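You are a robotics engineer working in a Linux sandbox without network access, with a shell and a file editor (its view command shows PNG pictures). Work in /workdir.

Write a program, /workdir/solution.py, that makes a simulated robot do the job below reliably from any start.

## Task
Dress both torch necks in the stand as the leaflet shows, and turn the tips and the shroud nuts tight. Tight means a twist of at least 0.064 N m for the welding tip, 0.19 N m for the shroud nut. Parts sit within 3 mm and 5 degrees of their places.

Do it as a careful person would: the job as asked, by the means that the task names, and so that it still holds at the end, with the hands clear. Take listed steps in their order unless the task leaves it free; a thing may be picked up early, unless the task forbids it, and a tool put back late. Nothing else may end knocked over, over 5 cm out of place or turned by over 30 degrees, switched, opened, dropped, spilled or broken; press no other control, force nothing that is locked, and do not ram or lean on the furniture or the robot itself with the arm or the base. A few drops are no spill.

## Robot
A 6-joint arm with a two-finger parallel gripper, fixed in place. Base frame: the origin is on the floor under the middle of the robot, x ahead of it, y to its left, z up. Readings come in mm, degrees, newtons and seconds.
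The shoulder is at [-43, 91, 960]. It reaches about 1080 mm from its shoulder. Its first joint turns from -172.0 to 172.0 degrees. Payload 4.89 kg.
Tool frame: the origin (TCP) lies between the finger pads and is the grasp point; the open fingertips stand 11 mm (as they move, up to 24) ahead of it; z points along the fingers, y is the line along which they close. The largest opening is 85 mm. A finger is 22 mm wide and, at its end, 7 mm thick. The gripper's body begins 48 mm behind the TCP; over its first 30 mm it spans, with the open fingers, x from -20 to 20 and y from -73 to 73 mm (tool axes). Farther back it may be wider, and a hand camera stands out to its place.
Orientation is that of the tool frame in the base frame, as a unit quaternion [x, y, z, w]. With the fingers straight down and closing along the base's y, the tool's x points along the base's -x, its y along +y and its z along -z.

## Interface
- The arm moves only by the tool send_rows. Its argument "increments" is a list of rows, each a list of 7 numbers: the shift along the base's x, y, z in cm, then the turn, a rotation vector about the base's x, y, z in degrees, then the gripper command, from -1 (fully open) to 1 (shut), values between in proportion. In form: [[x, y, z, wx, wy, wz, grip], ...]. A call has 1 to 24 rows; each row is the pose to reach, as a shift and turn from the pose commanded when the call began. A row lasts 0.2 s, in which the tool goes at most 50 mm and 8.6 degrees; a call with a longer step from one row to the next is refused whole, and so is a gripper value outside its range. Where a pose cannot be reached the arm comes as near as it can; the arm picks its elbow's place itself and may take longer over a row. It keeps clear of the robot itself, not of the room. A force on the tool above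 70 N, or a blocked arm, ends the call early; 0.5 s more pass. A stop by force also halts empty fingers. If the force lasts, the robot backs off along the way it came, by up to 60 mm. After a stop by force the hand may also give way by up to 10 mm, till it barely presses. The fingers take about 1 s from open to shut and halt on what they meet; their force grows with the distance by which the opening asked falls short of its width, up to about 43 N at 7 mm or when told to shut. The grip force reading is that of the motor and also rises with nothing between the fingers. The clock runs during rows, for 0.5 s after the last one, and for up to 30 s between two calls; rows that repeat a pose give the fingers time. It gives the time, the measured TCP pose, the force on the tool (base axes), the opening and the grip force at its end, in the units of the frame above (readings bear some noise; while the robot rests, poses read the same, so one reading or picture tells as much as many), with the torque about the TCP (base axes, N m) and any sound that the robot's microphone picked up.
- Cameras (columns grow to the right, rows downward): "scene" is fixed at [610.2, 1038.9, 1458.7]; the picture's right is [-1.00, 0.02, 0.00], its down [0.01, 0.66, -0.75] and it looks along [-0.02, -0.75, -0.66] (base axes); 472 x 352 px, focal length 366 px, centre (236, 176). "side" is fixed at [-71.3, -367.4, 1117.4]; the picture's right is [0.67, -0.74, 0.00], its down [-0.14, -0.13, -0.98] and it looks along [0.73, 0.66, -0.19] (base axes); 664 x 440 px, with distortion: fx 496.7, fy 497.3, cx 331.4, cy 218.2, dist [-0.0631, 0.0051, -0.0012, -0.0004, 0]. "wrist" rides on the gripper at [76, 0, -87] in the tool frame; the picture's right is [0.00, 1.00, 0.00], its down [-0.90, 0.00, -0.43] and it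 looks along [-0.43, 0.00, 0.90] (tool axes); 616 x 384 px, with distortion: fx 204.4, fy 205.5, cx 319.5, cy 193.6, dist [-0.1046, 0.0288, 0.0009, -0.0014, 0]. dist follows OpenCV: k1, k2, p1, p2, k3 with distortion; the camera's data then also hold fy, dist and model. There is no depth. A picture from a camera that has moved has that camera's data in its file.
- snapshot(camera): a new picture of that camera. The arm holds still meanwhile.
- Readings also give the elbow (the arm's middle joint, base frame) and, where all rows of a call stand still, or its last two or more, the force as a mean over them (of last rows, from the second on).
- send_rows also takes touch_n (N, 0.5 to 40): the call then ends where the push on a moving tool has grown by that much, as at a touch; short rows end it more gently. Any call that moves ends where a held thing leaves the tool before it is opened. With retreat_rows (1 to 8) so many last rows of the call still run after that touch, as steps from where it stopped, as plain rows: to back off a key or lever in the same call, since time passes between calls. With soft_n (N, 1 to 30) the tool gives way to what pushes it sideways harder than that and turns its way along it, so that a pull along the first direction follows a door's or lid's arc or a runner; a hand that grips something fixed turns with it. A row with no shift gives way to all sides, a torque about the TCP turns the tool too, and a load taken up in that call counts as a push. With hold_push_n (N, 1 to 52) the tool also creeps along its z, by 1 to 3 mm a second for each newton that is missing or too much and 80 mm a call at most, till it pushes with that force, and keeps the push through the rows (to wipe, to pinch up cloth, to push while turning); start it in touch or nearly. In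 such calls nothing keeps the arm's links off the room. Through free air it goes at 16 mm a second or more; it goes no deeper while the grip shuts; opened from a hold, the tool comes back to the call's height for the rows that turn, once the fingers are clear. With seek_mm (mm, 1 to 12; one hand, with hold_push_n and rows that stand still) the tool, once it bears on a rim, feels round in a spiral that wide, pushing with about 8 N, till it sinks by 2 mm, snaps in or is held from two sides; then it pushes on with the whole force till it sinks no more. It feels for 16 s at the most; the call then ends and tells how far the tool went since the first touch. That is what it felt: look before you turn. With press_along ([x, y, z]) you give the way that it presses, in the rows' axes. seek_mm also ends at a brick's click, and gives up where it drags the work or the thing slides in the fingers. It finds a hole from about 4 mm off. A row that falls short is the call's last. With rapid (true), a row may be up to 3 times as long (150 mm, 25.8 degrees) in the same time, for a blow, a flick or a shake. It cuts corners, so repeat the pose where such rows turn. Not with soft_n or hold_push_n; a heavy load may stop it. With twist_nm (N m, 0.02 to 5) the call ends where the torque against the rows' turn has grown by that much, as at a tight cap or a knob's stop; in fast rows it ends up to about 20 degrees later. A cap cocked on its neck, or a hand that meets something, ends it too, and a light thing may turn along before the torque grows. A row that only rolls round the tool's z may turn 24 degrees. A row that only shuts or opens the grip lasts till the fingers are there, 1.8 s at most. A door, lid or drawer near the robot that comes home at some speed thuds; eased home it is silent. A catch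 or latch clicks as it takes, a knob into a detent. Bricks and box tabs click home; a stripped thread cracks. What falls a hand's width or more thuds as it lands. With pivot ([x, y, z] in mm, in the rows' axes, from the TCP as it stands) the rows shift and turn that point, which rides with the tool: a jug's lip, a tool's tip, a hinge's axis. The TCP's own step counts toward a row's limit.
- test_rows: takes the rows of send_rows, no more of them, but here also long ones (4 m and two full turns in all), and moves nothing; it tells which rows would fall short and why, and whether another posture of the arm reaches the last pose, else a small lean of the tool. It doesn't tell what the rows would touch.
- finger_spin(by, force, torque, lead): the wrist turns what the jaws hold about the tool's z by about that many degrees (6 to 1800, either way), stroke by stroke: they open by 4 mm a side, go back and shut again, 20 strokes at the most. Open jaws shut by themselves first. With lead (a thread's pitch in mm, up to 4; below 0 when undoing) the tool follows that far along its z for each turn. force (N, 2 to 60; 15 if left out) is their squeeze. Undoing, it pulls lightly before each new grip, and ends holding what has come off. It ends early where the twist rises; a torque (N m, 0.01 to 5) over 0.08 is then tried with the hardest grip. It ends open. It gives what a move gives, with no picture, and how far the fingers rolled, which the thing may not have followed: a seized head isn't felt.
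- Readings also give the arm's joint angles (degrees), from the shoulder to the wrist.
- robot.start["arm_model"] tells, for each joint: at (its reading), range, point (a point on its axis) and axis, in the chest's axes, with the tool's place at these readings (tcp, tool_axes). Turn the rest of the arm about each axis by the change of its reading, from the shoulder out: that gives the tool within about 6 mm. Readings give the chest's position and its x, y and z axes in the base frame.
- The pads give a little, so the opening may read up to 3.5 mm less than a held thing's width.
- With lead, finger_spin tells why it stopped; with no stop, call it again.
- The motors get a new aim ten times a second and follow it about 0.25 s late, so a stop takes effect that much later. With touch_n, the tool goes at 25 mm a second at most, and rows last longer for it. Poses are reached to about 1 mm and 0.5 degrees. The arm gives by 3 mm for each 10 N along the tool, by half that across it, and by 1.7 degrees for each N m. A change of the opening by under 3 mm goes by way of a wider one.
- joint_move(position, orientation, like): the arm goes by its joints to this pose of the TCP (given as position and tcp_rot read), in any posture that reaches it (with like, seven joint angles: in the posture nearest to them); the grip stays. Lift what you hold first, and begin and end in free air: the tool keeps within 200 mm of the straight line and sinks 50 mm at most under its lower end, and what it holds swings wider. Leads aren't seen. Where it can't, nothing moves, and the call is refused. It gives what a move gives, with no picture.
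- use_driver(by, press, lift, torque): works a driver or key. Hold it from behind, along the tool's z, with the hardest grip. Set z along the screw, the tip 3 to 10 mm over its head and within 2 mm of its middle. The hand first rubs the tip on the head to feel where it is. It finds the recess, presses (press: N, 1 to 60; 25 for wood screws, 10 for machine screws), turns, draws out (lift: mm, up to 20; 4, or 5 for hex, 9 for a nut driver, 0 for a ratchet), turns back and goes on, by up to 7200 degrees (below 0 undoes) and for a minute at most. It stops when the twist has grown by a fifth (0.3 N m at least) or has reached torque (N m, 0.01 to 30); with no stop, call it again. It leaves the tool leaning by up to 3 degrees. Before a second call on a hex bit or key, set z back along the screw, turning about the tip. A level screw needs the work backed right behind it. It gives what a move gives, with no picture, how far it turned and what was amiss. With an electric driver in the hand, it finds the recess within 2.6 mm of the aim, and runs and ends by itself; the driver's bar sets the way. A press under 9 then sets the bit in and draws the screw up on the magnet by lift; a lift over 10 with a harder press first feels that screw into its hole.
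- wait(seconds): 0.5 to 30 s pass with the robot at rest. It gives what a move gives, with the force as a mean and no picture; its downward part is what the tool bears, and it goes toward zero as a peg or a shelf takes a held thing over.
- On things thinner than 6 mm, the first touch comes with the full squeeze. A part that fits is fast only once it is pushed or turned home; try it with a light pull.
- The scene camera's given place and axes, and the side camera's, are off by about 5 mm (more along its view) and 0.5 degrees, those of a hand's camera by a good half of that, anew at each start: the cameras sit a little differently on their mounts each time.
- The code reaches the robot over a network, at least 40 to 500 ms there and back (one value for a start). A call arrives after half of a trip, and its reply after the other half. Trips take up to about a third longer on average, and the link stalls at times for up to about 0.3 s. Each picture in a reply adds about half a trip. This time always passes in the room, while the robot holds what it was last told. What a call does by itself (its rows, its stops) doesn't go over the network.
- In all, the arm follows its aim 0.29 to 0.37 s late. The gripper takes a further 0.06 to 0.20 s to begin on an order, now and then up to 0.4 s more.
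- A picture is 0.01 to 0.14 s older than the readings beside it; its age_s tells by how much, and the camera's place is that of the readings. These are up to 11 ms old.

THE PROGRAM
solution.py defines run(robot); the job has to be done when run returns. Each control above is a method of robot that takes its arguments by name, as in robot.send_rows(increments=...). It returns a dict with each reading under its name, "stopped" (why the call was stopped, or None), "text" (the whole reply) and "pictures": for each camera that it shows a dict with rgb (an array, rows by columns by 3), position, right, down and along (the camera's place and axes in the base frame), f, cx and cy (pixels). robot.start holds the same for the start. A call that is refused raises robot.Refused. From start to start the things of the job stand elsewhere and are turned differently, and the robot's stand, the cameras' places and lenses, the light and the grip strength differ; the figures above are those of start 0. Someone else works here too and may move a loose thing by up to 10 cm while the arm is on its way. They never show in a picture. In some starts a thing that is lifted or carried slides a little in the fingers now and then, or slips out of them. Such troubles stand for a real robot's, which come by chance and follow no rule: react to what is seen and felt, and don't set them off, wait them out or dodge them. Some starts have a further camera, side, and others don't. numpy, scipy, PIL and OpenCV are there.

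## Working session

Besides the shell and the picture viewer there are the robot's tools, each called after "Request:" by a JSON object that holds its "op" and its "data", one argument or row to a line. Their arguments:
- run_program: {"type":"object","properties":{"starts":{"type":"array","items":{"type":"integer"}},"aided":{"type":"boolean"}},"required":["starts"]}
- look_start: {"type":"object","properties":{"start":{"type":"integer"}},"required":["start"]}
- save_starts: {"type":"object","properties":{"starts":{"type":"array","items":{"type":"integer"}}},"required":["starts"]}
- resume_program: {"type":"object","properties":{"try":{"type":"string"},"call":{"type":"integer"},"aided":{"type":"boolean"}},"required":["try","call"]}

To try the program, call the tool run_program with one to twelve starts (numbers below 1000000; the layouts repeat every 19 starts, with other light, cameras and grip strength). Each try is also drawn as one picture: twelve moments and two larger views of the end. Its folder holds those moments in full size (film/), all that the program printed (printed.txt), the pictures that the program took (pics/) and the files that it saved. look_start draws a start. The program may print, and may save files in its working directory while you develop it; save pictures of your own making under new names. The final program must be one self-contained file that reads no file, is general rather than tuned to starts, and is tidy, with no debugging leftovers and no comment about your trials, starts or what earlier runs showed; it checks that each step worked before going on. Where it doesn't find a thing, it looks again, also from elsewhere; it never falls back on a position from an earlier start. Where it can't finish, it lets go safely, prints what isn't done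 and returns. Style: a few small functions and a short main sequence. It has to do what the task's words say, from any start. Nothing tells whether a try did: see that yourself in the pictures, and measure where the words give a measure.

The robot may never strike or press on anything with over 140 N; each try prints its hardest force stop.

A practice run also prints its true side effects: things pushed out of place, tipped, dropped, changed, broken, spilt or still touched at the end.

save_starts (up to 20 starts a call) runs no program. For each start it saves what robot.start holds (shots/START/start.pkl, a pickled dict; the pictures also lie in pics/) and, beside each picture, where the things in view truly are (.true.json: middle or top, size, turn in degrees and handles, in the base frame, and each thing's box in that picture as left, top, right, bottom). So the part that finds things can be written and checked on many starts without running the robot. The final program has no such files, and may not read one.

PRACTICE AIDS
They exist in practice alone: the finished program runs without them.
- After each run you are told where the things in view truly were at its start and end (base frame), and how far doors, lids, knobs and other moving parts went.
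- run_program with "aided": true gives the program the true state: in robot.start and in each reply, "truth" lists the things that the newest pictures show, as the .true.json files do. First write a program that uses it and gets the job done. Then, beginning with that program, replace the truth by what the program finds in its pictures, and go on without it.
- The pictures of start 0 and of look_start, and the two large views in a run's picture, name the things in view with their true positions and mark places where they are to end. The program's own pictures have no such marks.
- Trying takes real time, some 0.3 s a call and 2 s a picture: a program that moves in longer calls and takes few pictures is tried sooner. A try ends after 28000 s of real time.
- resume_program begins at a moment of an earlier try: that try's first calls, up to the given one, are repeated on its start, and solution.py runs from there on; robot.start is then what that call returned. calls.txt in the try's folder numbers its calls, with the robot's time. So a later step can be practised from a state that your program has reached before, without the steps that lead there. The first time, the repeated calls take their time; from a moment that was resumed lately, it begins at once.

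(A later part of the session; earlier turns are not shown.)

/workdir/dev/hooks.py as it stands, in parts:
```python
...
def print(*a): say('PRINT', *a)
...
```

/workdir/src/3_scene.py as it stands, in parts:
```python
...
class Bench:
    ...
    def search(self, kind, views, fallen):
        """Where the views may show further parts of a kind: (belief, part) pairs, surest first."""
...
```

Request:
{"op": "run_program", "data": {
  "starts": [40,44,45,63,47,50,52,43,46,48],
  "aided": true
}}

```text
start 40: the program ran to its end; ended at 3468 s after 1409 calls; force stops 0; side effects: none; picture: runs/018_start40/film.png
truly, at the start (base frame, mm): insulator ring middle [502.0, 624.0, 747.0], turned 33.0 degrees; gas diffuser middle [823.0, 322.0, 750.0], turned 72.0 degrees; spatter guard middle [545.0, 354.0, 747.0], turned -63.0 degrees; gas shroud middle [630.0, 154.0, 776.0], turned 93.0 degrees; insulator ring middle [636.0, 569.0, 747.0], turned 140.0 degrees; gas diffuser middle [493.0, 379.0, 750.0], turned 27.0 degrees; spatter guard middle [792.0, 617.0, 747.0], turned 2.0 degrees; gas shroud middle [785.0, 43.0, 776.0], turned -113.0 degrees; welding tip middle [715.0, 94.0, 802.0], turned 2.0 degrees; shroud nut middle [771.0, 265.0, 748.0], turned -88.0 degrees; welding tip middle [717.0, 49.0, 802.0], turned 2.0 degrees; shroud nut middle [527.0, 228.0, 748.0], turned -137.0 degrees
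truly, at the end (base frame, mm): insulator ring middle [669.0, 290.0, 847.0], turned 2.0 degrees; gas diffuser middle [670.0, 409.0, 864.0], turned 87.0 degrees; spatter guard middle [545.0, 354.0, 747.0], turned -63.0 degrees; gas shroud middle [630.0, 154.0, 776.0], turned 93.0 degrees; insulator ring middle [670.0, 410.0, 847.0], turned 125.0 degrees; gas diffuser middle [670.0, 290.0, 864.0], turned 11.0 degrees; spatter guard middle [792.0, 617.0, 747.0], turned 2.0 degrees; gas shroud middle [785.0, 43.0, 776.0], turned -113.0 degrees; welding tip middle [670.0, 410.0, 890.0], turned 30.0 degrees; shroud nut middle [771.0, 265.0, 748.0], turned -88.0 degrees; welding tip middle [670.0, 290.0, 891.0], turned -65.0 degrees; shroud nut middle [527.0, 228.0, 748.0], turned -137.0 degrees; leaflet middle [967.0, 288.0, 873.0], turned -90.0 degrees; tip holder middle [714.0, 116.0, 764.0], turned -88.0 degrees

start 44: the program ran to its end; ended at 397 s after 145 calls; force stops 0; side effects: none; picture: runs/018_start44/film.png
truly, at the start (base frame, mm): neck liner middle [817.0, 127.0, 772.0], turned -98.0 degrees; insulator ring middle [755.0, 402.0, 747.0], turned -114.0 degrees; gas diffuser middle [547.0, 274.0, 750.0], turned -152.0 degrees; spatter guard middle [598.0, 244.0, 747.0], turned 41.0 degrees; gas shroud middle [610.0, -153.0, 776.0], turned -51.0 degrees; insulator ring middle [756.0, 473.0, 747.0], turned -69.0 degrees; gas diffuser middle [582.0, 533.0, 750.0], turned 38.0 degrees; spatter guard middle [539.0, 410.0, 747.0], turned -175.0 degrees; gas shroud middle [626.0, -1.0, 776.0], turned 52.0 degrees; welding tip middle [804.0, 38.0, 802.0], turned -8.0 degrees; shroud nut middle [917.0, -52.0, 748.0], turned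 73.0 degrees; welding tip middle [798.0, -7.0, 802.0], turned -8.0 degrees; shroud nut middle [786.0, 331.0, 748.0], turned -116.0 degrees
truly, at the end (base frame, mm): neck liner middle [784.0, 244.0, 750.0], turned 47.0 degrees; insulator ring middle [755.0, 402.0, 747.0], turned -114.0 degrees; gas diffuser middle [547.0, 274.0, 750.0], turned -152.0 degrees; spatter guard middle [598.0, 244.0, 747.0], turned 41.0 degrees; gas shroud middle [610.0, -153.0, 776.0], turned -51.0 degrees; neck liner middle [811.0, 82.0, 772.0], turned -98.0 degrees; insulator ring middle [756.0, 473.0, 747.0], turned -69.0 degrees; gas diffuser middle [582.0, 533.0, 750.0], turned 38.0 degrees; spatter guard middle [539.0, 410.0, 747.0], turned -175.0 degrees; gas shroud middle [626.0, -1.0, 776.0], turned 52.0 degrees; welding tip middle [804.0, 38.0, 802.0], turned -8.0 degrees; shroud nut middle [917.0, -52.0, 748.0], turned 73.0 degrees; welding tip middle [798.0, -7.0, 802.0], turned -8.0 degrees; shroud nut middle [786.0, 331.0, 748.0], turned -116.0 degrees; leaflet middle [996.0, 231.0, 873.0], turned -90.0 degrees; tip holder middle [808.0, 60.0, 764.0], turned -98.0 degrees

start 45: the program ran to its end; ended at 1349 s after 482 calls; force stops 0; side effects: none; picture: runs/018_start45/film.png
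truly, at the start (base frame, mm): insulator ring middle [520.0, 612.0, 747.0], turned 175.0 degrees; gas diffuser middle [843.0, 330.0, 750.0], turned -107.0 degrees; spatter guard middle [702.0, 703.0, 747.0], turned -4.0 degrees; gas shroud middle [889.0, 245.0, 776.0], turned 6.0 degrees; insulator ring middle [555.0, 383.0, 747.0], turned -76.0 degrees; gas diffuser middle [903.0, 374.0, 750.0], turned -66.0 degrees; spatter guard middle [691.0, 467.0, 747.0], turned 59.0 degrees; gas shroud middle [771.0, 177.0, 776.0], turned 160.0 degrees; welding tip middle [808.0, 15.0, 802.0], turned -32.0 degrees; shroud nut middle [504.0, 46.0, 748.0], turned 52.0 degrees; welding tip middle [785.0, -24.0, 802.0], turned -32.0 degrees; shroud nut middle [628.0, 316.0, 748.0], turned 100.0 degrees
truly, at the end (base frame, mm): insulator ring middle [770.0, 290.0, 847.0], turned 145.0 degrees; gas diffuser middle [770.0, 410.0, 864.0], turned -102.0 degrees; spatter guard middle [770.0, 290.0, 881.0], turned -35.0 degrees; gas shroud middle [770.0, 411.0, 876.0], turned 156.0 degrees; insulator ring middle [770.0, 410.0, 847.0], turned -72.0 degrees; gas diffuser middle [770.0, 290.0, 864.0], turned -65.0 degrees; spatter guard middle [769.0, 410.0, 881.0], turned 59.0 degrees; gas shroud middle [770.0, 290.0, 876.0], turned 16.0 degrees; welding tip middle [770.0, 410.0, 890.0], turned 0.0 degrees; shroud nut middle [770.0, 290.0, 841.0], turned -168.0 degrees; welding tip middle [770.0, 290.0, 890.0], turned 0.0 degrees; shroud nut middle [770.0, 410.0, 841.0], turned -69.0 degrees; leaflet middle [1060.0, 239.0, 873.0], turned -89.0 degrees; tip holder middle [819.0, 34.0, 764.0], turned -121.0 degrees

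start 63: the program ran to its end; ended at 1467 s after 504 calls; force stops 0; side effects: none; picture: runs/018_start63/film.png
truly, at the start (base frame, mm): insulator ring middle [755.0, 402.0, 747.0], turned -114.0 degrees; gas diffuser middle [547.0, 274.0, 750.0], turned -152.0 degrees; spatter guard middle [598.0, 244.0, 747.0], turned 41.0 degrees; gas shroud middle [610.0, -153.0, 776.0], turned -51.0 degrees; insulator ring middle [756.0, 473.0, 747.0], turned -69.0 degrees; gas diffuser middle [582.0, 533.0, 750.0], turned 38.0 degrees; spatter guard middle [539.0, 410.0, 747.0], turned -175.0 degrees; gas shroud middle [626.0, -1.0, 776.0], turned 52.0 degrees; welding tip middle [804.0, 38.0, 802.0], turned -8.0 degrees; shroud nut middle [917.0, -52.0, 748.0], turned 73.0 degrees; welding tip middle [798.0, -7.0, 802.0], turned -8.0 degrees; shroud nut middle [786.0, 331.0, 748.0], turned -116.0 degrees; tip holder middle [808.0, 60.0, 764.0], turned -98.0 degrees
truly, at the end (base frame, mm): insulator ring middle [720.0, 310.0, 847.0], turned -115.0 degrees; gas diffuser middle [720.0, 309.0, 864.0], turned -151.0 degrees; spatter guard middle [720.0, 310.0, 881.0], turned 46.0 degrees; gas shroud middle [656.0, 324.0, 755.0], turned -179.0 degrees; insulator ring middle [720.0, 190.0, 847.0], turned -84.0 degrees; gas diffuser middle [720.0, 190.0, 864.0], turned 8.0 degrees; spatter guard middle [720.0, 190.0, 881.0], turned 154.0 degrees; gas shroud middle [887.0, 223.0, 755.0], turned 0.0 degrees; welding tip middle [720.0, 310.0, 890.0], turned 15.0 degrees; shroud nut middle [917.0, -52.0, 748.0], turned 73.0 degrees; welding tip middle [720.0, 190.0, 890.0], turned 15.0 degrees; shroud nut middle [786.0, 331.0, 748.0], turned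 -116.0 degrees; leaflet middle [996.0, 231.0, 873.0], turned -90.0 degrees; tip holder middle [809.0, 58.0, 764.0], turned -100.0 degrees

start 47: the program ran to its end; ended at 1355 s after 537 calls; force stops 0; side effects: none; picture: runs/018_start47/film.png
truly, at the start (base frame, mm): neck liner middle [881.0, 44.0, 772.0], turned -103.0 degrees; insulator ring middle [904.0, 344.0, 747.0], turned -2.0 degrees; gas diffuser middle [894.0, 254.0, 750.0], turned 52.0 degrees; spatter guard middle [586.0, 279.0, 747.0], turned -35.0 degrees; gas shroud middle [683.0, -55.0, 776.0], turned 165.0 degrees; neck liner middle [872.0, 0.0, 772.0], turned -103.0 degrees; insulator ring middle [686.0, 330.0, 747.0], turned 172.0 degrees; gas diffuser middle [830.0, 459.0, 750.0], turned 159.0 degrees; spatter guard middle [664.0, 191.0, 747.0], turned 37.0 degrees; gas shroud middle [695.0, 38.0, 776.0], turned 27.0 degrees; welding tip middle [862.0, -44.0, 802.0], turned -13.0 degrees; shroud nut middle [672.0, 123.0, 748.0], turned -49.0 degrees; welding tip middle [852.0, -88.0, 802.0], turned -13.0 degrees; shroud nut middle [659.0, 265.0, 748.0], turned 143.0 degrees
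truly, at the end (base frame, mm): neck liner middle [770.0, 310.0, 840.0], turned -93.0 degrees; insulator ring middle [770.0, 190.0, 847.0], turned -15.0 degrees; gas diffuser middle [770.0, 310.0, 864.0], turned 52.0 degrees; spatter guard middle [770.0, 190.0, 881.0], turned -60.0 degrees; gas shroud middle [770.0, 190.0, 876.0], turned 116.0 degrees; neck liner middle [770.0, 190.0, 840.0], turned -90.0 degrees; insulator ring middle [770.0, 310.0, 847.0], turned 172.0 degrees; gas diffuser middle [770.0, 190.0, 864.0], turned 146.0 degrees; spatter guard middle [770.0, 310.0, 881.0], turned 52.0 degrees; gas shroud middle [770.0, 310.0, 876.0], turned 5.0 degrees; welding tip middle [770.0, 310.0, 890.0], turned 15.0 degrees; shroud nut middle [770.0, 190.0, 841.0], turned 73.0 degrees; welding tip middle [770.0, 190.0, 890.0], turned 15.0 degrees; shroud nut middle [770.0, 310.0, 841.0], turned -92.0 degrees; tip holder middle [866.0, -23.0, 764.0], turned -102.0 degrees; leaflet middle [1053.0, 288.0, 873.0], turned -92.0 degrees

start 50: the program ran to its end; ended at 1483 s after 535 calls; force stops 0; side effects: none; picture: runs/018_start50/film.png
truly, at the start (base frame, mm): neck liner middle [830.0, 186.0, 772.0], turned -108.0 degrees; insulator ring middle [591.0, 409.0, 747.0], turned 146.0 degrees; gas diffuser middle [862.0, 295.0, 750.0], turned 64.0 degrees; spatter guard middle [798.0, 364.0, 747.0], turned -101.0 degrees; gas shroud middle [584.0, 124.0, 776.0], turned 45.0 degrees; neck liner middle [816.0, 143.0, 772.0], turned -108.0 degrees; insulator ring middle [556.0, 477.0, 747.0], turned 59.0 degrees; gas diffuser middle [804.0, 646.0, 750.0], turned 43.0 degrees; spatter guard middle [649.0, 435.0, 747.0], turned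 33.0 degrees; gas shroud middle [604.0, -46.0, 776.0], turned 138.0 degrees; welding tip middle [802.0, 100.0, 802.0], turned -18.0 degrees; shroud nut middle [697.0, 87.0, 748.0], turned -165.0 degrees; welding tip middle [788.0, 57.0, 802.0], turned -18.0 degrees; shroud nut middle [654.0, 286.0, 748.0], turned -12.0 degrees
truly, at the end (base frame, mm): neck liner middle [720.0, 360.0, 840.0], turned -90.0 degrees; insulator ring middle [720.0, 360.0, 847.0], turned 142.0 degrees; gas diffuser middle [720.0, 360.0, 864.0], turned 67.0 degrees; spatter guard middle [720.0, 360.0, 881.0], turned -101.0 degrees; gas shroud middle [720.0, 360.0, 876.0], turned -40.0 degrees; insulator ring middle [720.0, 240.0, 847.0], turned 30.0 degrees; gas diffuser middle [720.0, 240.0, 864.0], turned 17.0 degrees; spatter guard middle [720.0, 240.0, 881.0], turned 25.0 degrees; gas shroud middle [721.0, 240.0, 876.0], turned -49.0 degrees; welding tip middle [720.0, 360.0, 890.0], turned 0.0 degrees; shroud nut middle [720.0, 240.0, 841.0], turned -122.0 degrees; welding tip middle [720.0, 240.0, 890.0], turned 4.0 degrees; shroud nut middle [720.0, 360.0, 841.0], turned -133.0 degrees; tip holder middle [809.0, 122.0, 764.0], turned -108.0 degrees; leaflet middle [997.0, 368.0, 873.0], turned -92.0 degrees

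start 52: the program ran to its end; ended at 1464 s after 658 calls; force stops 0; side effects: none; picture: runs/018_start52/film.png
truly, at the start (base frame, mm): insulator ring middle [892.0, 600.0, 747.0], turned -103.0 degrees; gas diffuser middle [682.0, 477.0, 750.0], turned 20.0 degrees; spatter guard middle [648.0, 622.0, 747.0], turned -88.0 degrees; gas shroud middle [734.0, 238.0, 776.0], turned -178.0 degrees; insulator ring middle [689.0, 397.0, 747.0], turned -21.0 degrees; gas diffuser middle [774.0, 588.0, 750.0], turned 76.0 degrees; spatter guard middle [844.0, 531.0, 747.0], turned -129.0 degrees; gas shroud middle [705.0, 152.0, 776.0], turned -175.0 degrees; welding tip middle [830.0, 122.0, 802.0], turned -1.0 degrees; shroud nut middle [854.0, -25.0, 748.0], turned -37.0 degrees; welding tip middle [830.0, 77.0, 802.0], turned -1.0 degrees; shroud nut middle [608.0, -17.0, 748.0], turned 135.0 degrees
truly, at the end (base frame, mm): insulator ring middle [770.0, 340.0, 847.0], turned -120.0 degrees; gas diffuser middle [770.0, 460.0, 864.0], turned 18.0 degrees; spatter guard middle [770.0, 340.0, 881.0], turned -101.0 degrees; gas shroud middle [770.0, 460.0, 876.0], turned 146.0 degrees; insulator ring middle [770.0, 460.0, 847.0], turned -19.0 degrees; gas diffuser middle [770.0, 340.0, 864.0], turned 60.0 degrees; spatter guard middle [770.0, 460.0, 881.0], turned -133.0 degrees; gas shroud middle [770.0, 340.0, 876.0], turned 119.0 degrees; welding tip middle [770.0, 460.0, 890.0], turned -13.0 degrees; shroud nut middle [770.0, 460.0, 841.0], turned -157.0 degrees; welding tip middle [770.0, 340.0, 890.0], turned 19.0 degrees; shroud nut middle [770.0, 340.0, 841.0], turned -84.0 degrees; leaflet middle [1004.0, 322.0, 873.0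], turned -89.0 degrees; tip holder middle [831.0, 144.0, 764.0], turned -91.0 degrees

start 43: the program ran to its end; ended at 1300 s after 481 calls; force stops 0; side effects: none; picture: runs/018_start43/film.png
truly, at the start (base frame, mm): insulator ring middle [749.0, 578.0, 747.0], turned 63.0 degrees; gas diffuser middle [614.0, 374.0, 750.0], turned -20.0 degrees; spatter guard middle [641.0, 258.0, 747.0], turned 52.0 degrees; gas shroud middle [745.0, -180.0, 776.0], turned 117.0 degrees; insulator ring middle [694.0, 520.0, 747.0], turned -77.0 degrees; gas diffuser middle [736.0, 527.0, 750.0], turned -103.0 degrees; spatter guard middle [780.0, 486.0, 747.0], turned -20.0 degrees; gas shroud middle [761.0, -68.0, 776.0], turned 72.0 degrees; welding tip middle [867.0, 2.0, 802.0], turned -10.0 degrees; shroud nut middle [681.0, 75.0, 748.0], turned -90.0 degrees; welding tip middle [859.0, -42.0, 802.0], turned -10.0 degrees; shroud nut middle [631.0, 188.0, 748.0], turned -165.0 degrees
truly, at the end (base frame, mm): insulator ring middle [770.0, 240.0, 847.0], turned 33.0 degrees; gas diffuser middle [770.0, 360.0, 864.0], turned -20.0 degrees; spatter guard middle [770.0, 240.0, 881.0], turned 52.0 degrees; gas shroud middle [770.0, 240.0, 876.0], turned 41.0 degrees; insulator ring middle [770.0, 360.0, 847.0], turned -92.0 degrees; gas diffuser middle [770.0, 240.0, 864.0], turned -118.0 degrees; spatter guard middle [770.0, 360.0, 881.0], turned -35.0 degrees; gas shroud middle [770.0, 360.0, 876.0], turned -119.0 degrees; welding tip middle [770.0, 360.0, 890.0], turned 16.0 degrees; shroud nut middle [770.0, 240.0, 841.0], turned 44.0 degrees; welding tip middle [770.0, 240.0, 890.0], turned 15.0 degrees; shroud nut middle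 [770.0, 360.0, 841.0], turned -61.0 degrees; leaflet middle [965.0, 396.0, 873.0], turned -94.0 degrees; tip holder middle [871.0, 24.0, 764.0], turned -100.0 degrees

start 46: the program ran to its end; ended at 1241 s after 432 calls; force stops 0; side effects: none; picture: runs/018_start46/film.png
truly, at the start (base frame, mm): neck liner middle [835.0, 9.0, 772.0], turned -104.0 degrees; insulator ring middle [875.0, 115.0, 747.0], turned -107.0 degrees; gas diffuser middle [902.0, 213.0, 750.0], turned 118.0 degrees; spatter guard middle [678.0, 298.0, 747.0], turned 84.0 degrees; gas shroud middle [956.0, -190.0, 776.0], turned 103.0 degrees; neck liner middle [825.0, -35.0, 772.0], turned -104.0 degrees; insulator ring middle [850.0, 268.0, 747.0], turned 10.0 degrees; gas diffuser middle [799.0, 379.0, 750.0], turned 19.0 degrees; spatter guard middle [724.0, 409.0, 747.0], turned 122.0 degrees; gas shroud middle [699.0, -119.0, 776.0], turned 77.0 degrees; welding tip middle [814.0, -78.0, 802.0], turned -14.0 degrees; shroud nut middle [685.0, 42.0, 748.0], turned -148.0 degrees; welding tip middle [804.0, -122.0, 802.0], turned -14.0 degrees; shroud nut middle [651.0, -58.0, 748.0], turned 161.0 degrees
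truly, at the end (base frame, mm): neck liner middle [770.0, 260.0, 840.0], turned -91.0 degrees; insulator ring middle [770.0, 140.0, 847.0], turned -108.0 degrees; gas diffuser middle [770.0, 140.0, 864.0], turned 117.0 degrees; spatter guard middle [770.0, 260.0, 881.0], turned 82.0 degrees; gas shroud middle [770.0, 139.0, 876.0], turned 6.0 degrees; neck liner middle [770.0, 140.0, 840.0], turned -93.0 degrees; insulator ring middle [770.0, 260.0, 847.0], turned 10.0 degrees; gas diffuser middle [770.0, 259.0, 864.0], turned 1.0 degrees; spatter guard middle [770.0, 140.0, 881.0], turned 108.0 degrees; gas shroud middle [770.0, 260.0, 876.0], turned 4.0 degrees; welding tip middle [770.0, 260.0, 890.0], turned 15.0 degrees; shroud nut middle [770.0, 260.0, 841.0], turned -44.0 degrees; welding tip middle [770.0, 140.0, 890.0], turned 0.0 degrees; shroud nut middle [770.0, 140.0, 841.0], turned -74.0 degrees; tip holder middle [820.0, -56.0, 764.0], turned -104.0 degrees; leaflet middle [1044.0, 262.0, 873.0], turned -86.0 degrees

start 48: the program ran to its end; ended at 1548 s after 541 calls; force stops 0; side effects: none; picture: runs/018_start48/film.png
truly, at the start (base frame, mm): neck liner middle [875.0, 215.0, 772.0], turned -81.0 degrees; insulator ring middle [774.0, 558.0, 747.0], turned 155.0 degrees; gas diffuser middle [665.0, 486.0, 750.0], turned 46.0 degrees; spatter guard middle [688.0, 655.0, 747.0], turned -8.0 degrees; gas shroud middle [824.0, -78.0, 776.0], turned 54.0 degrees; neck liner middle [882.0, 171.0, 772.0], turned -81.0 degrees; insulator ring middle [592.0, 533.0, 747.0], turned 51.0 degrees; gas diffuser middle [830.0, 549.0, 750.0], turned 142.0 degrees; spatter guard middle [648.0, 609.0, 747.0], turned 110.0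 degrees; gas shroud middle [814.0, 1.0, 776.0], turned 160.0 degrees; welding tip middle [889.0, 126.0, 802.0], turned 9.0 degrees; shroud nut middle [706.0, 126.0, 748.0], turned -123.0 degrees; welding tip middle [897.0, 82.0, 802.0], turned 9.0 degrees; shroud nut middle [607.0, 77.0, 748.0], turned 12.0 degrees
truly, at the end (base frame, mm): neck liner middle [770.0, 460.0, 840.0], turned -59.0 degrees; insulator ring middle [770.0, 460.0, 847.0], turned 155.0 degrees; gas diffuser middle [770.0, 340.0, 864.0], turned 28.0 degrees; spatter guard middle [770.0, 340.0, 881.0], turned -27.0 degrees; gas shroud middle [770.0, 340.0, 876.0], turned -118.0 degrees; neck liner middle [770.0, 340.0, 840.0], turned -61.0 degrees; insulator ring middle [770.0, 340.0, 847.0], turned 34.0 degrees; gas diffuser middle [770.0, 460.0, 864.0], turned 142.0 degrees; spatter guard middle [770.0, 460.0, 881.0], turned 95.0 degrees; gas shroud middle [770.0, 460.0, 876.0], turned 152.0 degrees; welding tip middle [770.0, 460.0, 890.0], turned -4.0 degrees; shroud nut middle [770.0, 460.0, 841.0], turned 15.0 degrees; welding tip middle [770.0, 340.0, 890.0], turned 30.0 degrees; shroud nut middle [770.0, 340.0, 841.0], turned 137.0 degrees; tip holder middle [886.0, 149.0, 764.0], turned -81.0 degrees; leaflet middle [1036.0, 523.0, 873.0], turned -82.0 degrees
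```

```bash
cd /workdir && cat > dev/sum.sh <<'E'
#!/bin/bash
# sum.sh RUN : one line per trouble
for d in /workdir/runs/$1_start*; do echo "== $(basename $d)"; grep -hE "PRINT|END|EXC|heard|Error|Refused|left the" $d/log.txt | cut -c1-${2:-130} | uniq -f1 | head -${3:-12}; done
E
chmod +x dev/sum.sh; dev/sum.sh 018; grep -h tighten runs/018_*/log.txt | cut -c1-110 | head -60
```

```text
== 018_start40
 832.1 PRINT Trouble: the welding tip doesn't come tight.
1149.7 PRINT Trouble: no welding tip is in sight.
3467.7 EXC Traceback (most recent call last):
    try: _run(_Robot(robot)); say('END real %.0f' % (_t.time() - _G['t0']))
== 018_start43
 874.9 PRINT Trouble: the fingers missed the shroud nut.
1299.7 END real 1387
== 018_start44
 129.4    REPLY insert/travel stopped in row 19: the held thing left the tool; the commanded pose is now the measured one
 133.7 PRINT Trouble: the neck liner slipped out of the fingers.
 200.5 PRINT Trouble: there is no room to grip the neck liner.
 396.3 EXC Traceback (most recent call last):
    try: _run(_Robot(robot)); say('END real %.0f' % (_t.time() - _G['t0']))
== 018_start45
1348.5 END real 1496
== 018_start46
1241.1 END real 1299
== 018_start47
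1354.9 END real 1470
== 018_start48
1547.7 END real 1593
== 018_start50
 210.1 PRINT Trouble: the insulator ring is no longer where it was.
 970.9 PRINT Trouble: the gas shroud doesn't go onto the neck.
1482.7 END real 1637
== 018_start52
 345.8 PRINT Trouble: the fingers missed the gas diffuser.
1463.5 END real 1627
== 018_start63
 894.9 PRINT Trouble: the gas shroud slipped out of the fingers.
1464.2    REPLY look_again/travel stopped in row 2: the held thing left the tool; the commanded pose is now the measured one
1466.4 EXC Traceback (most recent call last):
    try: _run(_Robot(robot)); say('END real %.0f' % (_t.time() - _G['t0']))
 519.2    tighten True 4 [0.09, 0.13, 0.11, 0.19] w 13.6
 710.9    tighten False 45 [-0.02, -0.06, -0.03, -0.06, -0.04, -0.08, -0.05, -0.09, -0.11] w 12.3
 768.9    tighten False 45 [-0.02, -0.04, -0.07, -0.05, -0.05, -0.01, -0.06, -0.07, -0.07] w 12.4
 828.5    tighten False 45 [-0.06, -0.04, -0.03, -0.03, -0.01, -0.06, -0.03, -0.05, -0.03] w 12.9
 509.0    tighten True 7 [0.1, 0.1, 0.13, 0.13, 0.11, 0.11, 0.15] w 13.1
 660.9    tighten True 7 [0.1, 0.09, 0.11, 0.12, 0.14, 0.1, 0.23] w 13.6
1110.4    tighten True 12 [0.24, 0.26, 0.26, 0.24, 0.26, 0.27, 0.3, 0.26, 0.35] w 41.0
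1291.8    tighten True 10 [0.19, 0.26, 0.25, 0.27, 0.28, 0.26, 0.3, 0.28, 0.31] w 40.8
 628.0    tighten True 19 [0.01, -0.01, 0.01, 0.02, 0.05, 0.14, 0.12, 0.08, 0.23] w 11.9
 785.5    tighten True 5 [0.04, 0.02, 0.07, 0.11, 0.21] w 11.9
1151.6    tighten True 15 [0.25, 0.28, 0.26, 0.27, 0.26, 0.26, 0.29, 0.3, 0.33] w 39.8
1341.1    tighten True 14 [0.29, 0.27, 0.16, 0.1, 0.17, 0.19, 0.27, 0.29, 0.33] w 40.6
 526.0    tighten True 1 [0.26] w 13.1
 688.6    tighten True 9 [0.12, 0.07, 0.1, 0.1, 0.12, 0.13, 0.08, 0.11, 0.23] w 13.1
1059.4    tighten True 4 [0.3, 0.29, 0.27, 0.34] w 40.7
1232.9    tighten True 13 [0.2, 0.23, 0.26, 0.22, 0.27, 0.3, 0.27, 0.3, 0.31] w 41.0
 545.2    tighten True 1 [0.24] w 13.0
 712.5    tighten True 15 [0.13, 0.13, 0.13, 0.13, 0.09, 0.1, 0.13, 0.14, 0.18] w 13.9
1076.0    tighten False 45 [-0.01, 0.06, 0.0, 0.04, 0.01, 0.07, 0.06, 0.04, 0.06] w 40.7
1124.7    tighten True 9 [0.24, 0.23, 0.26, 0.25, 0.24, 0.29, 0.28, 0.3, 0.31] w 40.5
1287.0    tighten False 45 [0.05, 0.04, 0.08, 0.02, 0.07, 0.01, 0.03, 0.03, 0.03] w 40.7
1347.3    tighten True 12 [0.19, 0.23, 0.24, 0.23, 0.19, 0.23, 0.23, 0.25, 0.31] w 40.5
 716.8    tighten True 29 [-0.02, -0.06, -0.03, 0.01, 0.04, 0.05, 0.04, 0.09, 0.15] w 11.8
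 878.4    tighten True 6 [0.1, 0.13, 0.14, 0.11, 0.12, 0.15] w 13.3
1276.1    tighten False 45 [0.05, 0.06, 0.05, 0.06, 0.07, 0.01, 0.03, 0.02, 0.01] w 40.1
1333.6    tighten True 7 [0.27, 0.28, 0.27, 0.27, 0.3, 0.26, 0.31] w 40.8
1539.2    tighten True 14 [0.22, 0.27, 0.26, 0.26, 0.26, 0.23, 0.3, 0.24, 0.33] w 40.9
 602.0    tighten True 17 [0.07, 0.09, 0.1, 0.12, 0.14, 0.11, 0.12, 0.14, 0.18] w 12.1
 751.1    tighten True 4 [0.12, 0.11, 0.13, 0.15] w 12.4
1294.3    tighten True 5 [0.27, 0.28, 0.27, 0.3, 0.33] w 40.1
1475.4    tighten True 11 [0.22, 0.25, 0.24, 0.25, 0.27, 0.27, 0.24, 0.26, 0.33] w 39.9
 639.7    tighten False 45 [0.1, 0.09, 0.07, 0.05, 0.09, 0.08, 0.09, 0.11, 0.11] w 12.0
 698.1    tighten True 44 [-0.04, -0.09, -0.02, -0.02, 0.03, 0.04, 0.07, 0.12, 0.16] w 11.9
 846.8    tighten True 2 [0.14, 0.15] w 13.3
1180.9    tighten False 45 [0.04, 0.06, 0.07, 0.01, 0.05, 0.0, 0.0, 0.07, 0.03] w 40.6
1238.2    tighten True 13 [0.21, 0.22, 0.27, 0.27, 0.24, 0.27, 0.26, 0.27, 0.32] w 40.7
1398.1    tighten False 45 [0.06, 0.0, 0.05, 0.04, 0.03, 0.03, 0.01, 0.06, 0.03] w 40.7
1456.5    tighten True 12 [0.23, 0.27, 0.29, 0.22, 0.27, 0.27, 0.3, 0.28, 0.31] w 41.0
 586.1    tighten True 9 [0.12, 0.12, 0.1, 0.11, 0.12, 0.1, 0.09, 0.1, 0.21] w 13.4
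 749.0    tighten True 7 [0.13, 0.12, 0.14, 0.14, 0.12, 0.11, 0.19] w 13.7
```

```bash
cd /workdir && awk '$1>500 && $1<835' runs/018_start40/log.txt | cut -c1-170; awk '$1>540 && $1<675' runs/018_start40/moves.txt | cut -c1-210 | grep -v "look " | head -50; tail -n 12 runs/018_start40/log.txt | cut -c1-150
```

```text
 519.2    tighten True 4 [0.09, 0.13, 0.11, 0.19] w 13.6
 523.9   on neck 1.0 belief 0.34 TRUE d=[ 0.   0.3 -0.5] tilt 0
 523.9 ## welding tip real 582
 523.9  plan lean 0 roll 129 106
 537.2   match 0.46 welding tip [717.3  49.6 801.4] ax [0. 0. 1.] TRUE d=[ 0.3  0.6 -0.6] tilt 0
 537.2  plan lean 0 roll 129 136
 556.9   held [ 0.03 -0.   -0.8 ] px 0.7 match 0.31 planned vs TRUE d=[-0.   0.4  0.2] tilt 0
 561.1   entered [0. 0.] F [-1.69 -1.03  3.32]
 561.1   lowered [669.9 290.1 911.8] F [-1.69 -1.03  3.32]
 561.1    spin fingers rolled: 900.0|strokes: 6 [670.3, 289.7, 910.1]
 614.2    spin fingers rolled: 516.0|strokes: 6|stopped: the twist at the wrist rose  [670.0, 289.8, 908.8]
 710.9    tighten False 45 [-0.02, -0.06, -0.03, -0.06, -0.04, -0.08, -0.05, -0.09, -0.11] w 12.3
 710.9    spin fingers rolled: 1.0|strokes: 2|stopped: the twist at the wrist rose to [670.0, 290.1, 907.0]
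 768.9    tighten False 45 [-0.02, -0.04, -0.07, -0.05, -0.05, -0.01, -0.06, -0.07, -0.07] w 12.4
 768.9    spin fingers rolled: 1.0|strokes: 2|stopped: the twist at the wrist rose to [670.0, 290.3, 907.0]
 828.5    tighten False 45 [-0.06, -0.04, -0.03, -0.03, -0.01, -0.06, -0.03, -0.05, -0.03] w 12.9
 832.1 PRINT Trouble: the welding tip doesn't come tight.
541.6 take send_rows 12 {'touch_n': 8} [] [717.2, 50.1, 821.8] F [0.0, -1.5, 0.0] M [0.03, 0.0, 0.04] w 23.9 j6 -129.6 
542.5 take joint_move 0 {} [717.3  49.6 818.5] [717.9, 49.4, 818.9] F [0.2, -0.5, -0.7] M [0.01, -0.02, 0.01] w 23.9 j6 -129.6 
544.1 take send_rows 2 {} [] [717.9, 49.4, 818.9] F [-0.19, -0.02, 0.07] M [-0.02, 0.0, -0.01] w 11.9 j6 -129.6 
547.4 insert/travel send_rows 3 {} [] [717.0, 48.8, 839.9] F [0.3, 0.0, -0.3] M [0.01, -0.02, 0.02] w 11.9 j6 -129.7 
552.1 insert/travel send_rows 20 {} [] [685.6, 249.0, 914.8] F [0.1, -0.6, -0.3] M [-0.02, -0.02, 0.0] w 11.9 j6 -135.0 
554.0 insert/travel send_rows 6 {} [] [669.4, 290.9, 926.7] F [-0.7, -0.8, 0.0] M [0.01, 0.01, -0.01] w 11.9 j6 -135.9 
554.9 insert/travel send_rows 1 {} [] [670.0, 290.2, 923.3] F [-0.5, -0.5, -0.2] M [-0.05, -0.02, 0.03] w 11.9 j6 -135.9 
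555.9 insert joint_move 0 {} [669.9 290.3 923.6] [670.0, 290.4, 923.2] F [0.1, 0.4, -0.5] M [-0.01, -0.04, -0.02] w 11.9 j6 -135.9 
558.1 insert/enter joint_move 0 {} [669.9 290.3 916.6] [669.9, 290.4, 917.0] F [0.5, -0.5, 0.3] M [-0.02, -0.02, -0.02] w 11.9 j6 -135.9 
559.1 insert/enter wait 0 {'seconds': 0.5} [] [669.8, 290.4, 916.9] F [-0.19, 0.37, 0.07] M [0.02, -0.01, -0.03] w 11.9 j6 -135.9 
560.0 insert/enter joint_move 0 {} [669.9 290.3 910.6] [669.9, 290.1, 911.8] F [-2.8, -0.2, 3.8] M [-0.03, 0.09, -0.02] w 11.9 j6 -135.9 
561.1 insert/enter wait 0 {'seconds': 0.5} [] [669.9, 290.1, 911.8] F [-1.69, -1.03, 3.32] M [0.0, 0.06, 0.0] w 11.9 j6 -135.9 
614.2 screw finger_spin 0 {'by': 900, 'force': 15, 'torque': 0.07700000000000001, 'lead': np.float64(1.25)} [] [670.3, 289.7, 910.1] F [-0.15, -0.05, -0.02] M [-0.01, 0.02, 0.02] w 18.8 j6 43.8 fingers rolled: 
661.8 screw finger_spin 0 {'by': 900, 'force': 15, 'torque': 0.07700000000000001, 'lead': np.float64(1.25)} [] [670.0, 289.8, 908.8] F [0.0, 0.01, -0.02] M [0.02, -0.01, -0.04] w 19.2 j6 -21.6 fingers rolled: 5
663.2 screw send_rows 2 {} [] [670.0, 289.8, 908.8] F [0.07, -0.17, -0.13] M [0.03, 0.01, 0.01] w 24.0 j6 -21.6 
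665.8 screw joint_move 0 {} [669.9 290.3 906.6] [670.0, 290.0, 907.1] F [0.3, -0.1, 0.7] M [0.0, 0.03, 0.03] w 24.0 j6 -111.5 
667.4 screw send_rows 2 {} [] [670.0, 289.9, 907.2] F [-0.12, -0.04, 0.03] M [-0.04, -0.01, 0.03] w 13.8 j6 -111.5 
668.3 screw/tighten send_rows 1 {} [] [670.0, 289.9, 907.2] F [-0.2, 0.8, -0.3] M [0.01, 0.02, 0.05] w 13.8 j6 -111.2 
669.2 screw/tighten send_rows 1 {} [] [670.0, 289.9, 907.2] F [0.1, 0.0, -0.2] M [0.01, 0.0, 0.03] w 13.8 j6 -110.6 
670.1 screw/tighten send_rows 1 {} [] [670.0, 289.9, 907.2] F [-0.2, 0.5, -0.7] M [0.03, -0.02, 0.08] w 13.8 j6 -110.0 
671.1 screw/tighten send_rows 1 {} [] [670.0, 289.9, 907.2] F [-0.6, -0.7, 2.1] M [-0.06, -0.04, 0.08] w 13.8 j6 -109.3 
672.0 screw/tighten send_rows 1 {} [] [669.9, 290.0, 907.2] F [1.4, -2.2, 2.6] M [-0.04, -0.02, 0.05] w 13.8 j6 -108.6 
672.9 screw/tighten send_rows 1 {} [] [669.9, 290.1, 907.2] F [-0.3, 0.5, 3.4] M [0.01, 0.0, 0.05] w 13.8 j6 -108.2 
673.8 screw/tighten send_rows 1 {} [] [669.8, 290.1, 907.2] F [-0.5, 0.0, 3.4] M [0.02, -0.02, 0.06] w 13.8 j6 -107.3 
674.8 screw/tighten send_rows 1 {} [] [669.8, 290.1, 907.1] F [0.1, -0.5, 1.8] M [0.01, 0.01, 0.07] w 13.8 j6 -106.9 
3467.7   belief 0.00 welding tip [777.6 495.2 746.4] ax [0.99 0.16 0.  ] TRUE d=[ 107.6   85.2 -143.6] tilt 0
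3467.7 EXC Traceback (most recent call last):
  File "solution.py", line 1138, in run
    try: _run(_Robot(robot)); say('END real %.0f' % (_t.time() - _G['t0']))
         ~~~~^^^^^^^^^^^^^^^
  File "solution.py", line 1063, in run
    persist(arm, bench, kind, neck)
    ~~~~~~~^^^^^^^^^^^^^^^^^^^^^^^^
  File "solution.py", line 1055, in persist
    raise Trouble(f'the {kind.name} could not be fitted')
<run_path>.Trouble: the welding tip could not be fitted
```

```bash
cd /workdir && awk '$1>667 && $1<832' runs/018_start40/moves.txt | python3 -c "
import sys,re
out=[]
for l in sys.stdin:
    m=re.search(r'\[([\d., ]+)\] F \[(.*?)\] M \[(.*?)\] w (\S+) j6 (\S+)',l)
    z=m[1].split(',')[2]; F=m[2].split(',')[2]; M=m[3].split(',')[2]
    out.append(('*' if 'tighten' not in l else '')+f'{m[5]}:{M.strip()}/{m[4]}/{F.strip()}')
print('  '.join(out))
"; grep -E "spin|tighten" runs/018_start52/log.txt runs/018_start47/log.txt | cut -c1-170 | sed 's/runs.018_//'
```

```text
*-111.5:0.03/13.8/0.03  -111.2:0.05/13.8/-0.3  -110.6:0.03/13.8/-0.2  -110.0:0.08/13.8/-0.7  -109.3:0.08/13.8/2.1  -108.6:0.05/13.8/2.6  -108.2:0.05/13.8/3.4  -107.3:0.06/13.8/3.4  -106.9:0.07/13.8/1.8  -106.3:0.06/13.8/3.4  -105.6:0.06/13.8/2.9  -105.1:0.05/13.8/2.1  -104.4:-0.01/13.8/2.9  -103.9:0.06/13.8/2.4  -103.2:0.04/13.8/3.5  -102.8:0.04/13.8/3.6  -101.7:0.1/13.8/2.9  -101.3:0.04/13.8/2.4  -100.8:-0.02/13.8/4.1  -100.2:0.03/13.8/3.3  -99.5:0.02/13.8/4.7  -99.0:-0.02/13.8/3.1  -98.2:0.03/13.8/0.5  -97.7:-0.01/13.8/-0.3  -97.2:0.02/13.2/0.3  -96.3:0.0/13.2/-0.4  -95.8:0.01/13.2/-0.6  -95.3:0.02/13.2/-0.3  -94.8:0.01/13.2/-1.1  -93.9:0.0/13.2/0.1  -93.3:-0.03/13.2/-0.4  -92.8:-0.04/13.2/-0.6  -92.4:-0.01/13.2/0.1  -91.8:-0.08/13.2/-0.1  -91.2:-0.05/12.5/0.4  -90.7:-0.05/12.5/-0.1  -90.1:-0.04/12.5/0.3  -89.0:-0.02/12.5/1.3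  -88.4:-0.06/12.5/-0.1  -87.8:-0.03/12.5/-0.2  -87.2:-0.06/12.5/-0.2  -86.5:-0.04/12.3/3.2  -86.4:-0.08/12.3/3.5  -85.7:-0.05/12.3/1.3  -85.0:-0.09/12.3/-0.3  -84.4:-0.11/12.3/0.1  *-78.5:0.02/18.5/-0.18  *-78.5:-0.01/23.9/-0.21  *-111.4:0.0/23.9/-0.4  *-111.4:0.0/13.5/-0.14  -111.1:0.09/13.5/0.1  -110.3:0.09/13.5/1.5  -109.9:0.07/13.5/2.9  -109.0:0.11/13.5/-0.1  -108.7:0.08/13.5/-0.1  -107.8:0.09/13.5/0.9  -107.5:0.08/13.5/-0.1  -106.9:0.05/13.5/0.4  -106.2:0.09/13.5/2.2  -105.6:0.08/13.5/2.5  -105.2:0.07/13.5/3.0  -104.1:0.09/13.5/2.9  -103.7:0.06/13.5/0.0  -103.3:0.06/13.5/-0.4  -102.4:0.0/13.5/1.0  -102.0:0.08/13.5/0.3  -101.3:0.06/13.5/0.5  -100.9:0.06/13.5/1.1  -100.2:0.03/13.5/0.0  -99.7:0.03/13.5/-0.2  -98.9:0.07/13.5/0.7  -98.5:0.0/13.5/-0.6  -97.7:0.04/13.5/0.0  -97.2:0.03/13.5/-0.4  -96.5:0.03/13.5/0.0  -96.0:0.0/13.5/-0.4  -95.5:0.02/13.5/-0.1  -94.7:0.04/13.4/-0.1  -94.2:0.03/13.4/-0.1  -93.6:-0.01/13.4/-0.1  -92.8:-0.01/13.4/-1.0  -92.3:0.03/13.4/-0.6  -91.7:-0.02/13.4/0.3  -91.2:-0.03/13.4/-0.2  -90.7:0.0/13.4/-0.2  -89.7:-0.01/13.4/0.3  -89.2:-0.02/13.4/0.5  -88.6:-0.04/12.4/0.2  -88.0:-0.07/12.4/-0.4  -87.4:-0.05/12.4/-0.2  -86.8:-0.05/12.4/-0.2  -86.2:-0.01/12.4/0.2  -85.6:-0.06/12.4/-0.2  -85.0:-0.07/12.4/0.5  -84.3:-0.07/12.4/-0.6  *-75.6:0.02/20.1/0.01  *-75.6:0.01/24.1/-0.05  *-111.4:0.0/24.1/-1.1  *-111.3:-0.02/13.6/0.11  -111.0:0.11/13.6/0.9  -110.6:0.14/13.6/-0.7  -109.7:0.12/13.6/-0.2  -109.3:0.09/13.6/-0.7  -108.5:0.12/13.6/0.6  -108.1:0.1/13.6/-0.4  -107.2:0.11/13.6/0.5  -106.9:0.12/13.6/-0.7  -106.3:0.1/13.6/-0.1  -105.6:0.12/13.6/1.0  -105.1:0.11/13.6/-0.4  -104.4:0.09/13.6/-0.3  -103.8:0.08/13.6/0.9  -103.4:0.09/13.6/-0.7  -102.4:0.07/13.6/0.9  -102.0:0.05/13.6/0.6  -101.4:0.09/13.6/0.1  -100.7:0.06/13.6/0.3  -100.2:0.06/13.6/1.1  -99.6:0.04/13.6/2.7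  -99.1:0.1/13.6/0.5  -98.4:0.04/13.6/-1.1  -97.6:0.03/13.6/0.2  -97.1:0.04/13.6/0.6  -96.6:0.06/13.6/0.5  -95.9:0.02/13.6/0.3  -95.4:0.01/13.6/-0.2  -94.6:-0.01/13.6/0.9  -94.2:0.03/13.6/0.8  -93.6:0.04/13.6/2.7  -92.8:0.02/13.0/-0.2  -92.3:0.0/13.0/-0.4  -91.8:0.02/13.0/-0.2  -91.0:0.0/13.0/-0.6  -90.4:-0.03/13.0/0.8  -89.8:-0.01/13.0/-2.3  -89.3:-0.06/13.0/-2.2  -88.8:-0.04/13.0/-0.6  -88.2:-0.03/13.0/-0.3  -87.3:-0.03/13.0/-0.2  -86.7:-0.01/12.9/-0.7  -86.1:-0.06/12.9/-0.8  -85.5:-0.03/12.9/-0.1  -84.9:-0.05/12.9/-1.0  -84.2:-0.03/12.9/1.9  *-84.1:-0.03/23.6/0.37
start52/log.txt: 483.4    spin fingers rolled: 900.0|strokes: 6 [770.2, 460.3, 914.4]
start52/log.txt: 543.9    spin fingers rolled: 524.0|strokes: 5|stopped: the twist at the wrist rose  [770.3, 460.1, 912.7]
start52/log.txt: 639.7    tighten False 45 [0.1, 0.09, 0.07, 0.05, 0.09, 0.08, 0.09, 0.11, 0.11] w 12.0
start52/log.txt: 639.7    spin fingers rolled: 0.0|strokes: 2|stopped: the twist at the wrist rose to [769.8, 460.3, 907.1]
start52/log.txt: 698.1    tighten True 44 [-0.04, -0.09, -0.02, -0.02, 0.03, 0.04, 0.07, 0.12, 0.16] w 11.9
start52/log.txt: 739.4    spin fingers rolled: 900.0|strokes: 6 [770.1, 339.7, 908.8]
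start52/log.txt: 792.0    spin fingers rolled: 514.0|strokes: 5|stopped: the twist at the wrist rose  [770.1, 340.2, 907.1]
start52/log.txt: 846.8    tighten True 2 [0.14, 0.15] w 13.3
start52/log.txt:1076.7    spin fingers rolled: 684.0|strokes: 6|stopped: the twist at the wrist rose  [770.0, 459.9, 865.0]
start52/log.txt:1180.9    tighten False 45 [0.04, 0.06, 0.07, 0.01, 0.05, 0.0, 0.0, 0.07, 0.03] w 40.6
start52/log.txt:1180.9    spin fingers rolled: 431.0|strokes: 5|stopped: the twist at the wrist rose  [770.1, 460.0, 865.2]
start52/log.txt:1238.2    tighten True 13 [0.21, 0.22, 0.27, 0.27, 0.24, 0.27, 0.26, 0.27, 0.32] w 40.7
start52/log.txt:1294.0    spin fingers rolled: 764.0|strokes: 6|stopped: the twist at the wrist rose  [770.0, 339.9, 864.9]
start52/log.txt:1398.1    tighten False 45 [0.06, 0.0, 0.05, 0.04, 0.03, 0.03, 0.01, 0.06, 0.03] w 40.7
start52/log.txt:1398.1    spin fingers rolled: 495.0|strokes: 5|stopped: the twist at the wrist rose  [769.8, 339.7, 864.9]
start52/log.txt:1456.5    tighten True 12 [0.23, 0.27, 0.29, 0.22, 0.27, 0.27, 0.3, 0.28, 0.31] w 41.0
start47/log.txt: 426.6    spin fingers rolled: 900.0|strokes: 7 [769.8, 309.8, 908.8]
start47/log.txt: 489.1    spin fingers rolled: 527.0|strokes: 6|stopped: the twist at the wrist rose  [770.4, 309.7, 906.7]
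start47/log.txt: 545.2    tighten True 1 [0.24] w 13.0
start47/log.txt: 588.4    spin fingers rolled: 900.0|strokes: 6 [770.0, 190.4, 908.3]
start47/log.txt: 642.0    spin fingers rolled: 506.0|strokes: 6|stopped: the twist at the wrist rose  [770.0, 190.4, 906.3]
start47/log.txt: 712.5    tighten True 15 [0.13, 0.13, 0.13, 0.13, 0.09, 0.1, 0.13, 0.14, 0.18] w 13.9
start47/log.txt: 951.3    spin fingers rolled: 885.0|strokes: 7|stopped: the twist at the wrist rose  [769.8, 309.9, 864.7]
start47/log.txt:1076.0    tighten False 45 [-0.01, 0.06, 0.0, 0.04, 0.01, 0.07, 0.06, 0.04, 0.06] w 40.7
start47/log.txt:1076.0    spin fingers rolled: 353.0|strokes: 4|stopped: the twist at the wrist rose  [770.1, 310.0, 865.2]
start47/log.txt:1124.7    tighten True 9 [0.24, 0.23, 0.26, 0.25, 0.24, 0.29, 0.28, 0.3, 0.31] w 40.5
start47/log.txt:1174.7    spin fingers rolled: 748.0|strokes: 6|stopped: the twist at the wrist rose  [769.8, 190.1, 864.9]
start47/log.txt:1287.0    tighten False 45 [0.05, 0.04, 0.08, 0.02, 0.07, 0.01, 0.03, 0.03, 0.03] w 40.7
start47/log.txt:1287.0    spin fingers rolled: 507.0|strokes: 5|stopped: the twist at the wrist rose  [770.0, 190.0, 865.2]
start47/log.txt:1347.3    tighten True 12 [0.19, 0.23, 0.24, 0.23, 0.19, 0.23, 0.23, 0.25, 0.31] w 40.5
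```

```bash
cd /workdir && awk '$1>120' runs/018_start44/log.txt | cut -c1-200 | head -14; echo; awk '$1>880' runs/018_start63/log.txt | cut -c1-200 | head -40; echo;  awk '$1>880 && $1<1060' runs/018_start50/log.txt | cut -c1-160
```

```text
      neck liner [810.6  80.1 772. ] ax [0. 0. 1.] 
      neck liner [816.8 124.6 772. ] ax [0. 0. 1.] 
      welding tip [804.3  35.5 801.5] ax [0. 0. 1.] 
      welding tip [798.1  -9.1 801.5] ax [0. 0. 1.] 
      shroud nut [786.9 330.8 747.6] ax [0. 0. 1.] 
      shroud nut [917.4 -52.2 747.6] ax [0. 0. 1.] 
      gas shroud [ 609.9 -153.7  776.6] ax [0. 0. 1.] 
      gas shroud [626.4  -1.7 776.6] ax [0. 0. 1.] 
      insulator ring [756.4 401.8 747.1] ax [0. 0. 1.] 
      insulator ring [756.9 471.8 747.1] ax [0. 0. 1.] 
      gas diffuser [582.9 532.8 750.1] ax [0. 0. 1.] 
      gas diffuser [547.4 273.3 750.1] ax [0. 0. 1.] 
      spatter guard [597.9 243.3 747.1] ax [0. 0. 1.] 
      spatter guard [539.4 409.8 747.1] ax [0. 0. 1.]

      neck liner [809.3  80.5 772. ] ax [0. 0. 1.] 
      neck liner [815.6 125.  772. ] ax [0. 0. 1.] 
      welding tip [803.   35.9 801.5] ax [0. 0. 1.] 
      welding tip [796.8  -8.7 801.5] ax [0. 0. 1.] 
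      shroud nut [785.2 330.7 747.6] ax [0. 0. 1.] 
      shroud nut [915.7 -52.3 747.6] ax [0. 0. 1.] 
      gas shroud [ 608.2 -153.3  776.6] ax [0. 0. 1.] 
      gas shroud [624.2  -1.3 776.6] ax [0. 0. 1.] 
      insulator ring [755.7 472.2 747.1] ax [0. 0. 1.] 
      insulator ring [754.7 402.2 747.1] ax [0. 0. 1.] 
      gas diffuser [581.2 532.7 750.1] ax [0. 0. 1.] 
      gas diffuser [545.7 274.2 750.1] ax [0. 0. 1.] 
      spatter guard [596.2 244.2 747.1] ax [0. 0. 1.] 
      spatter guard [538.2 410.7 747.1] ax [0. 0. 1.]
 892.8   held [ 1.07 -0.    3.42] px 4.8 match 0.23 planned vs TRUE d=[-5.6 10.2 29.8] tilt 26
 894.9 PRINT Trouble: the gas shroud slipped out of the fingers.
 927.7 search gas shroud True [(0.34, [888.0, 214.0, 755.0], -0.0), (0.23, [894.0, 241.0, 755.0], -0.0), (0.17, [874.0, 231.0, 755.0], -0.0), (0.12, [720.0, 311.0, 820.0], 1.0)]
 979.4   belief 0.43 gas shroud [886.7 223.2 755.8] ax [ 0.01 -1.   -0.03] TRUE d=[-0.3  0.2  0.8] tilt 91
 979.4 add gas shroud [886.7 223.2 755.8] ax [ 0.01 -1.   -0.03] TRUE d=[-0.3  0.2  0.8] tilt 91
1037.1 search gas shroud True [(0.45, [886.0, 225.0, 755.0], -0.0), (0.35, [892.0, 219.0, 755.0], -0.0), (0.35, [890.0, 231.0, 755.0], -0.0), (0.3, [616.0, -153.0, 777.0], 1.0)]
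1105.1   belief 0.00 gas shroud [657.  190.6 755.1] ax [-1.    0.   -0.02] TRUE d=[-230.   -32.4    0.1] tilt 91
1146.9   belief 0.01 gas shroud [702.2 176.1 797.2] ax [-0.01 -1.   -0.03] TRUE d=[-184.8  -46.9   42.2] tilt 91
1180.5   belief 0.38 gas shroud [ 607.5 -151.1  777. ] ax [-0.01  0.01  1.  ] TRUE d=[-2.5  1.9  1. ] tilt 0
1180.5 add gas shroud [ 607.5 -151.1  777. ] ax [-0.01  0.01  1.  ] TRUE d=[-2.5  1.9  1. ] tilt 0
1239.2 search gas shroud True [(0.3, [608.0, -159.0, 777.0], -1.0), (0.25, [620.0, -136.0, 755.0], -0.0), (0.25, [600.0, -171.0, 777.0], -1.0), (0.21, [867.0, 219.0, 755.0], -0.0)]
1311.4   belief 0.00 gas shroud [786.8 242.2 755.8] ax [-0.02 -1.   -0.03] TRUE d=[-100.2   19.2    0.8] tilt 91
1357.0   belief 0.00 gas shroud [757.5 217.4 755.2] ax [ 0.03  1.   -0.03] TRUE d=[-129.5   -5.6    0.2] tilt 91
1397.3   belief 0.02 gas shroud [729.  329.3 763. ] ax [-0.98 -0.19 -0.02] TRUE d=[-158.   106.3    8. ] tilt 91
1397.3 ## gas shroud real 1489
1397.3  plan lean 0 roll -121 -120
1423.7   belief 0.64 gas shroud [ 608.8 -153.2  776.6] ax [0. 0. 1.] TRUE d=[-1.2 -0.2  0.6] tilt 0
1423.7  plan lean 0 roll -121 -120
1455.7   held [-1.74 -0.   -4.27] px 6.8 match 0.16 planned vs TRUE d=[12.1 41.1  6.7] tilt 90
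1461.9   entered [0. 0.] F [-1.27 -3.48  0.09]
1464.2 PRINT Trouble: the gas shroud slipped out of the fingers.
1464.2    REPLY look_again/travel stopped in row 2: the held thing left the tool; the commanded pose is now the measured one
1466.4 EXC Traceback (most recent call last):
  File "solution.py", line 1051, in persist
    return fit_part(arm, bench, kind, neck)
  File "solution.py", line 1132, in fit_part

 883.2   held [-0.03 -0.   -0.09] px 0.1 match 0.49 planned vs TRUE d=[-1.   0.4 -0.4] tilt 0
 887.9   entered [0. 0.] F [ 0.22  0.15 -1.44]
 891.9   lowered [720.3 360.2 893.3] F [-0.5 -0.2  0.6]
 896.9   on neck -0.5 belief 0.45 TRUE d=[-0.8  0.3  0.7] tilt 0
 896.9 ## gas shroud real 971
 896.9  plan lean 0 roll 139 126
 912.2   belief 0.54 gas shroud [604.5 -45.3 776.7] ax [0. 0. 1.] TRUE d=[0.5 0.7 0.7] tilt 0
 912.2  plan lean 0 roll 139 141
 936.1   held [ 1.95 -0.    2.67] px 5.0 match 0.13 planned vs TRUE d=[-1.3  7.1 24.1] tilt 17
 940.7   entered [0. 0.] F [ -5.7  -15.33  31.09]
 970.9 PRINT Trouble: the gas shroud doesn't go onto the neck.
 992.4 search shroud nut True [(0.64, [728.0, 112.0, 748.0], 1.0), (0.64, [728.0, 112.0, 748.0], 1.0), (0.45, [654.0, 290.0, 748.0], -1.0), (0.45, [803.0, 376.0
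1033.0   belief 0.66 shroud nut [727.8 111.5 747.9] ax [-0.  0.  1.] TRUE d=[-0.2  0.5 -0.1] tilt 0
1033.0 add shroud nut [727.8 111.5 747.9] ax [-0.  0.  1.] TRUE d=[-0.2  0.5 -0.1] tilt 0
1033.0 search gas shroud True [(0.58, [616.0, -64.0, 777.0], 1.0), (0.58, [616.0, -64.0, 777.0], 1.0), (0.13, [864.0, 443.0, 777.0], 1.0), (0.09, [718.0, 240.0,
```

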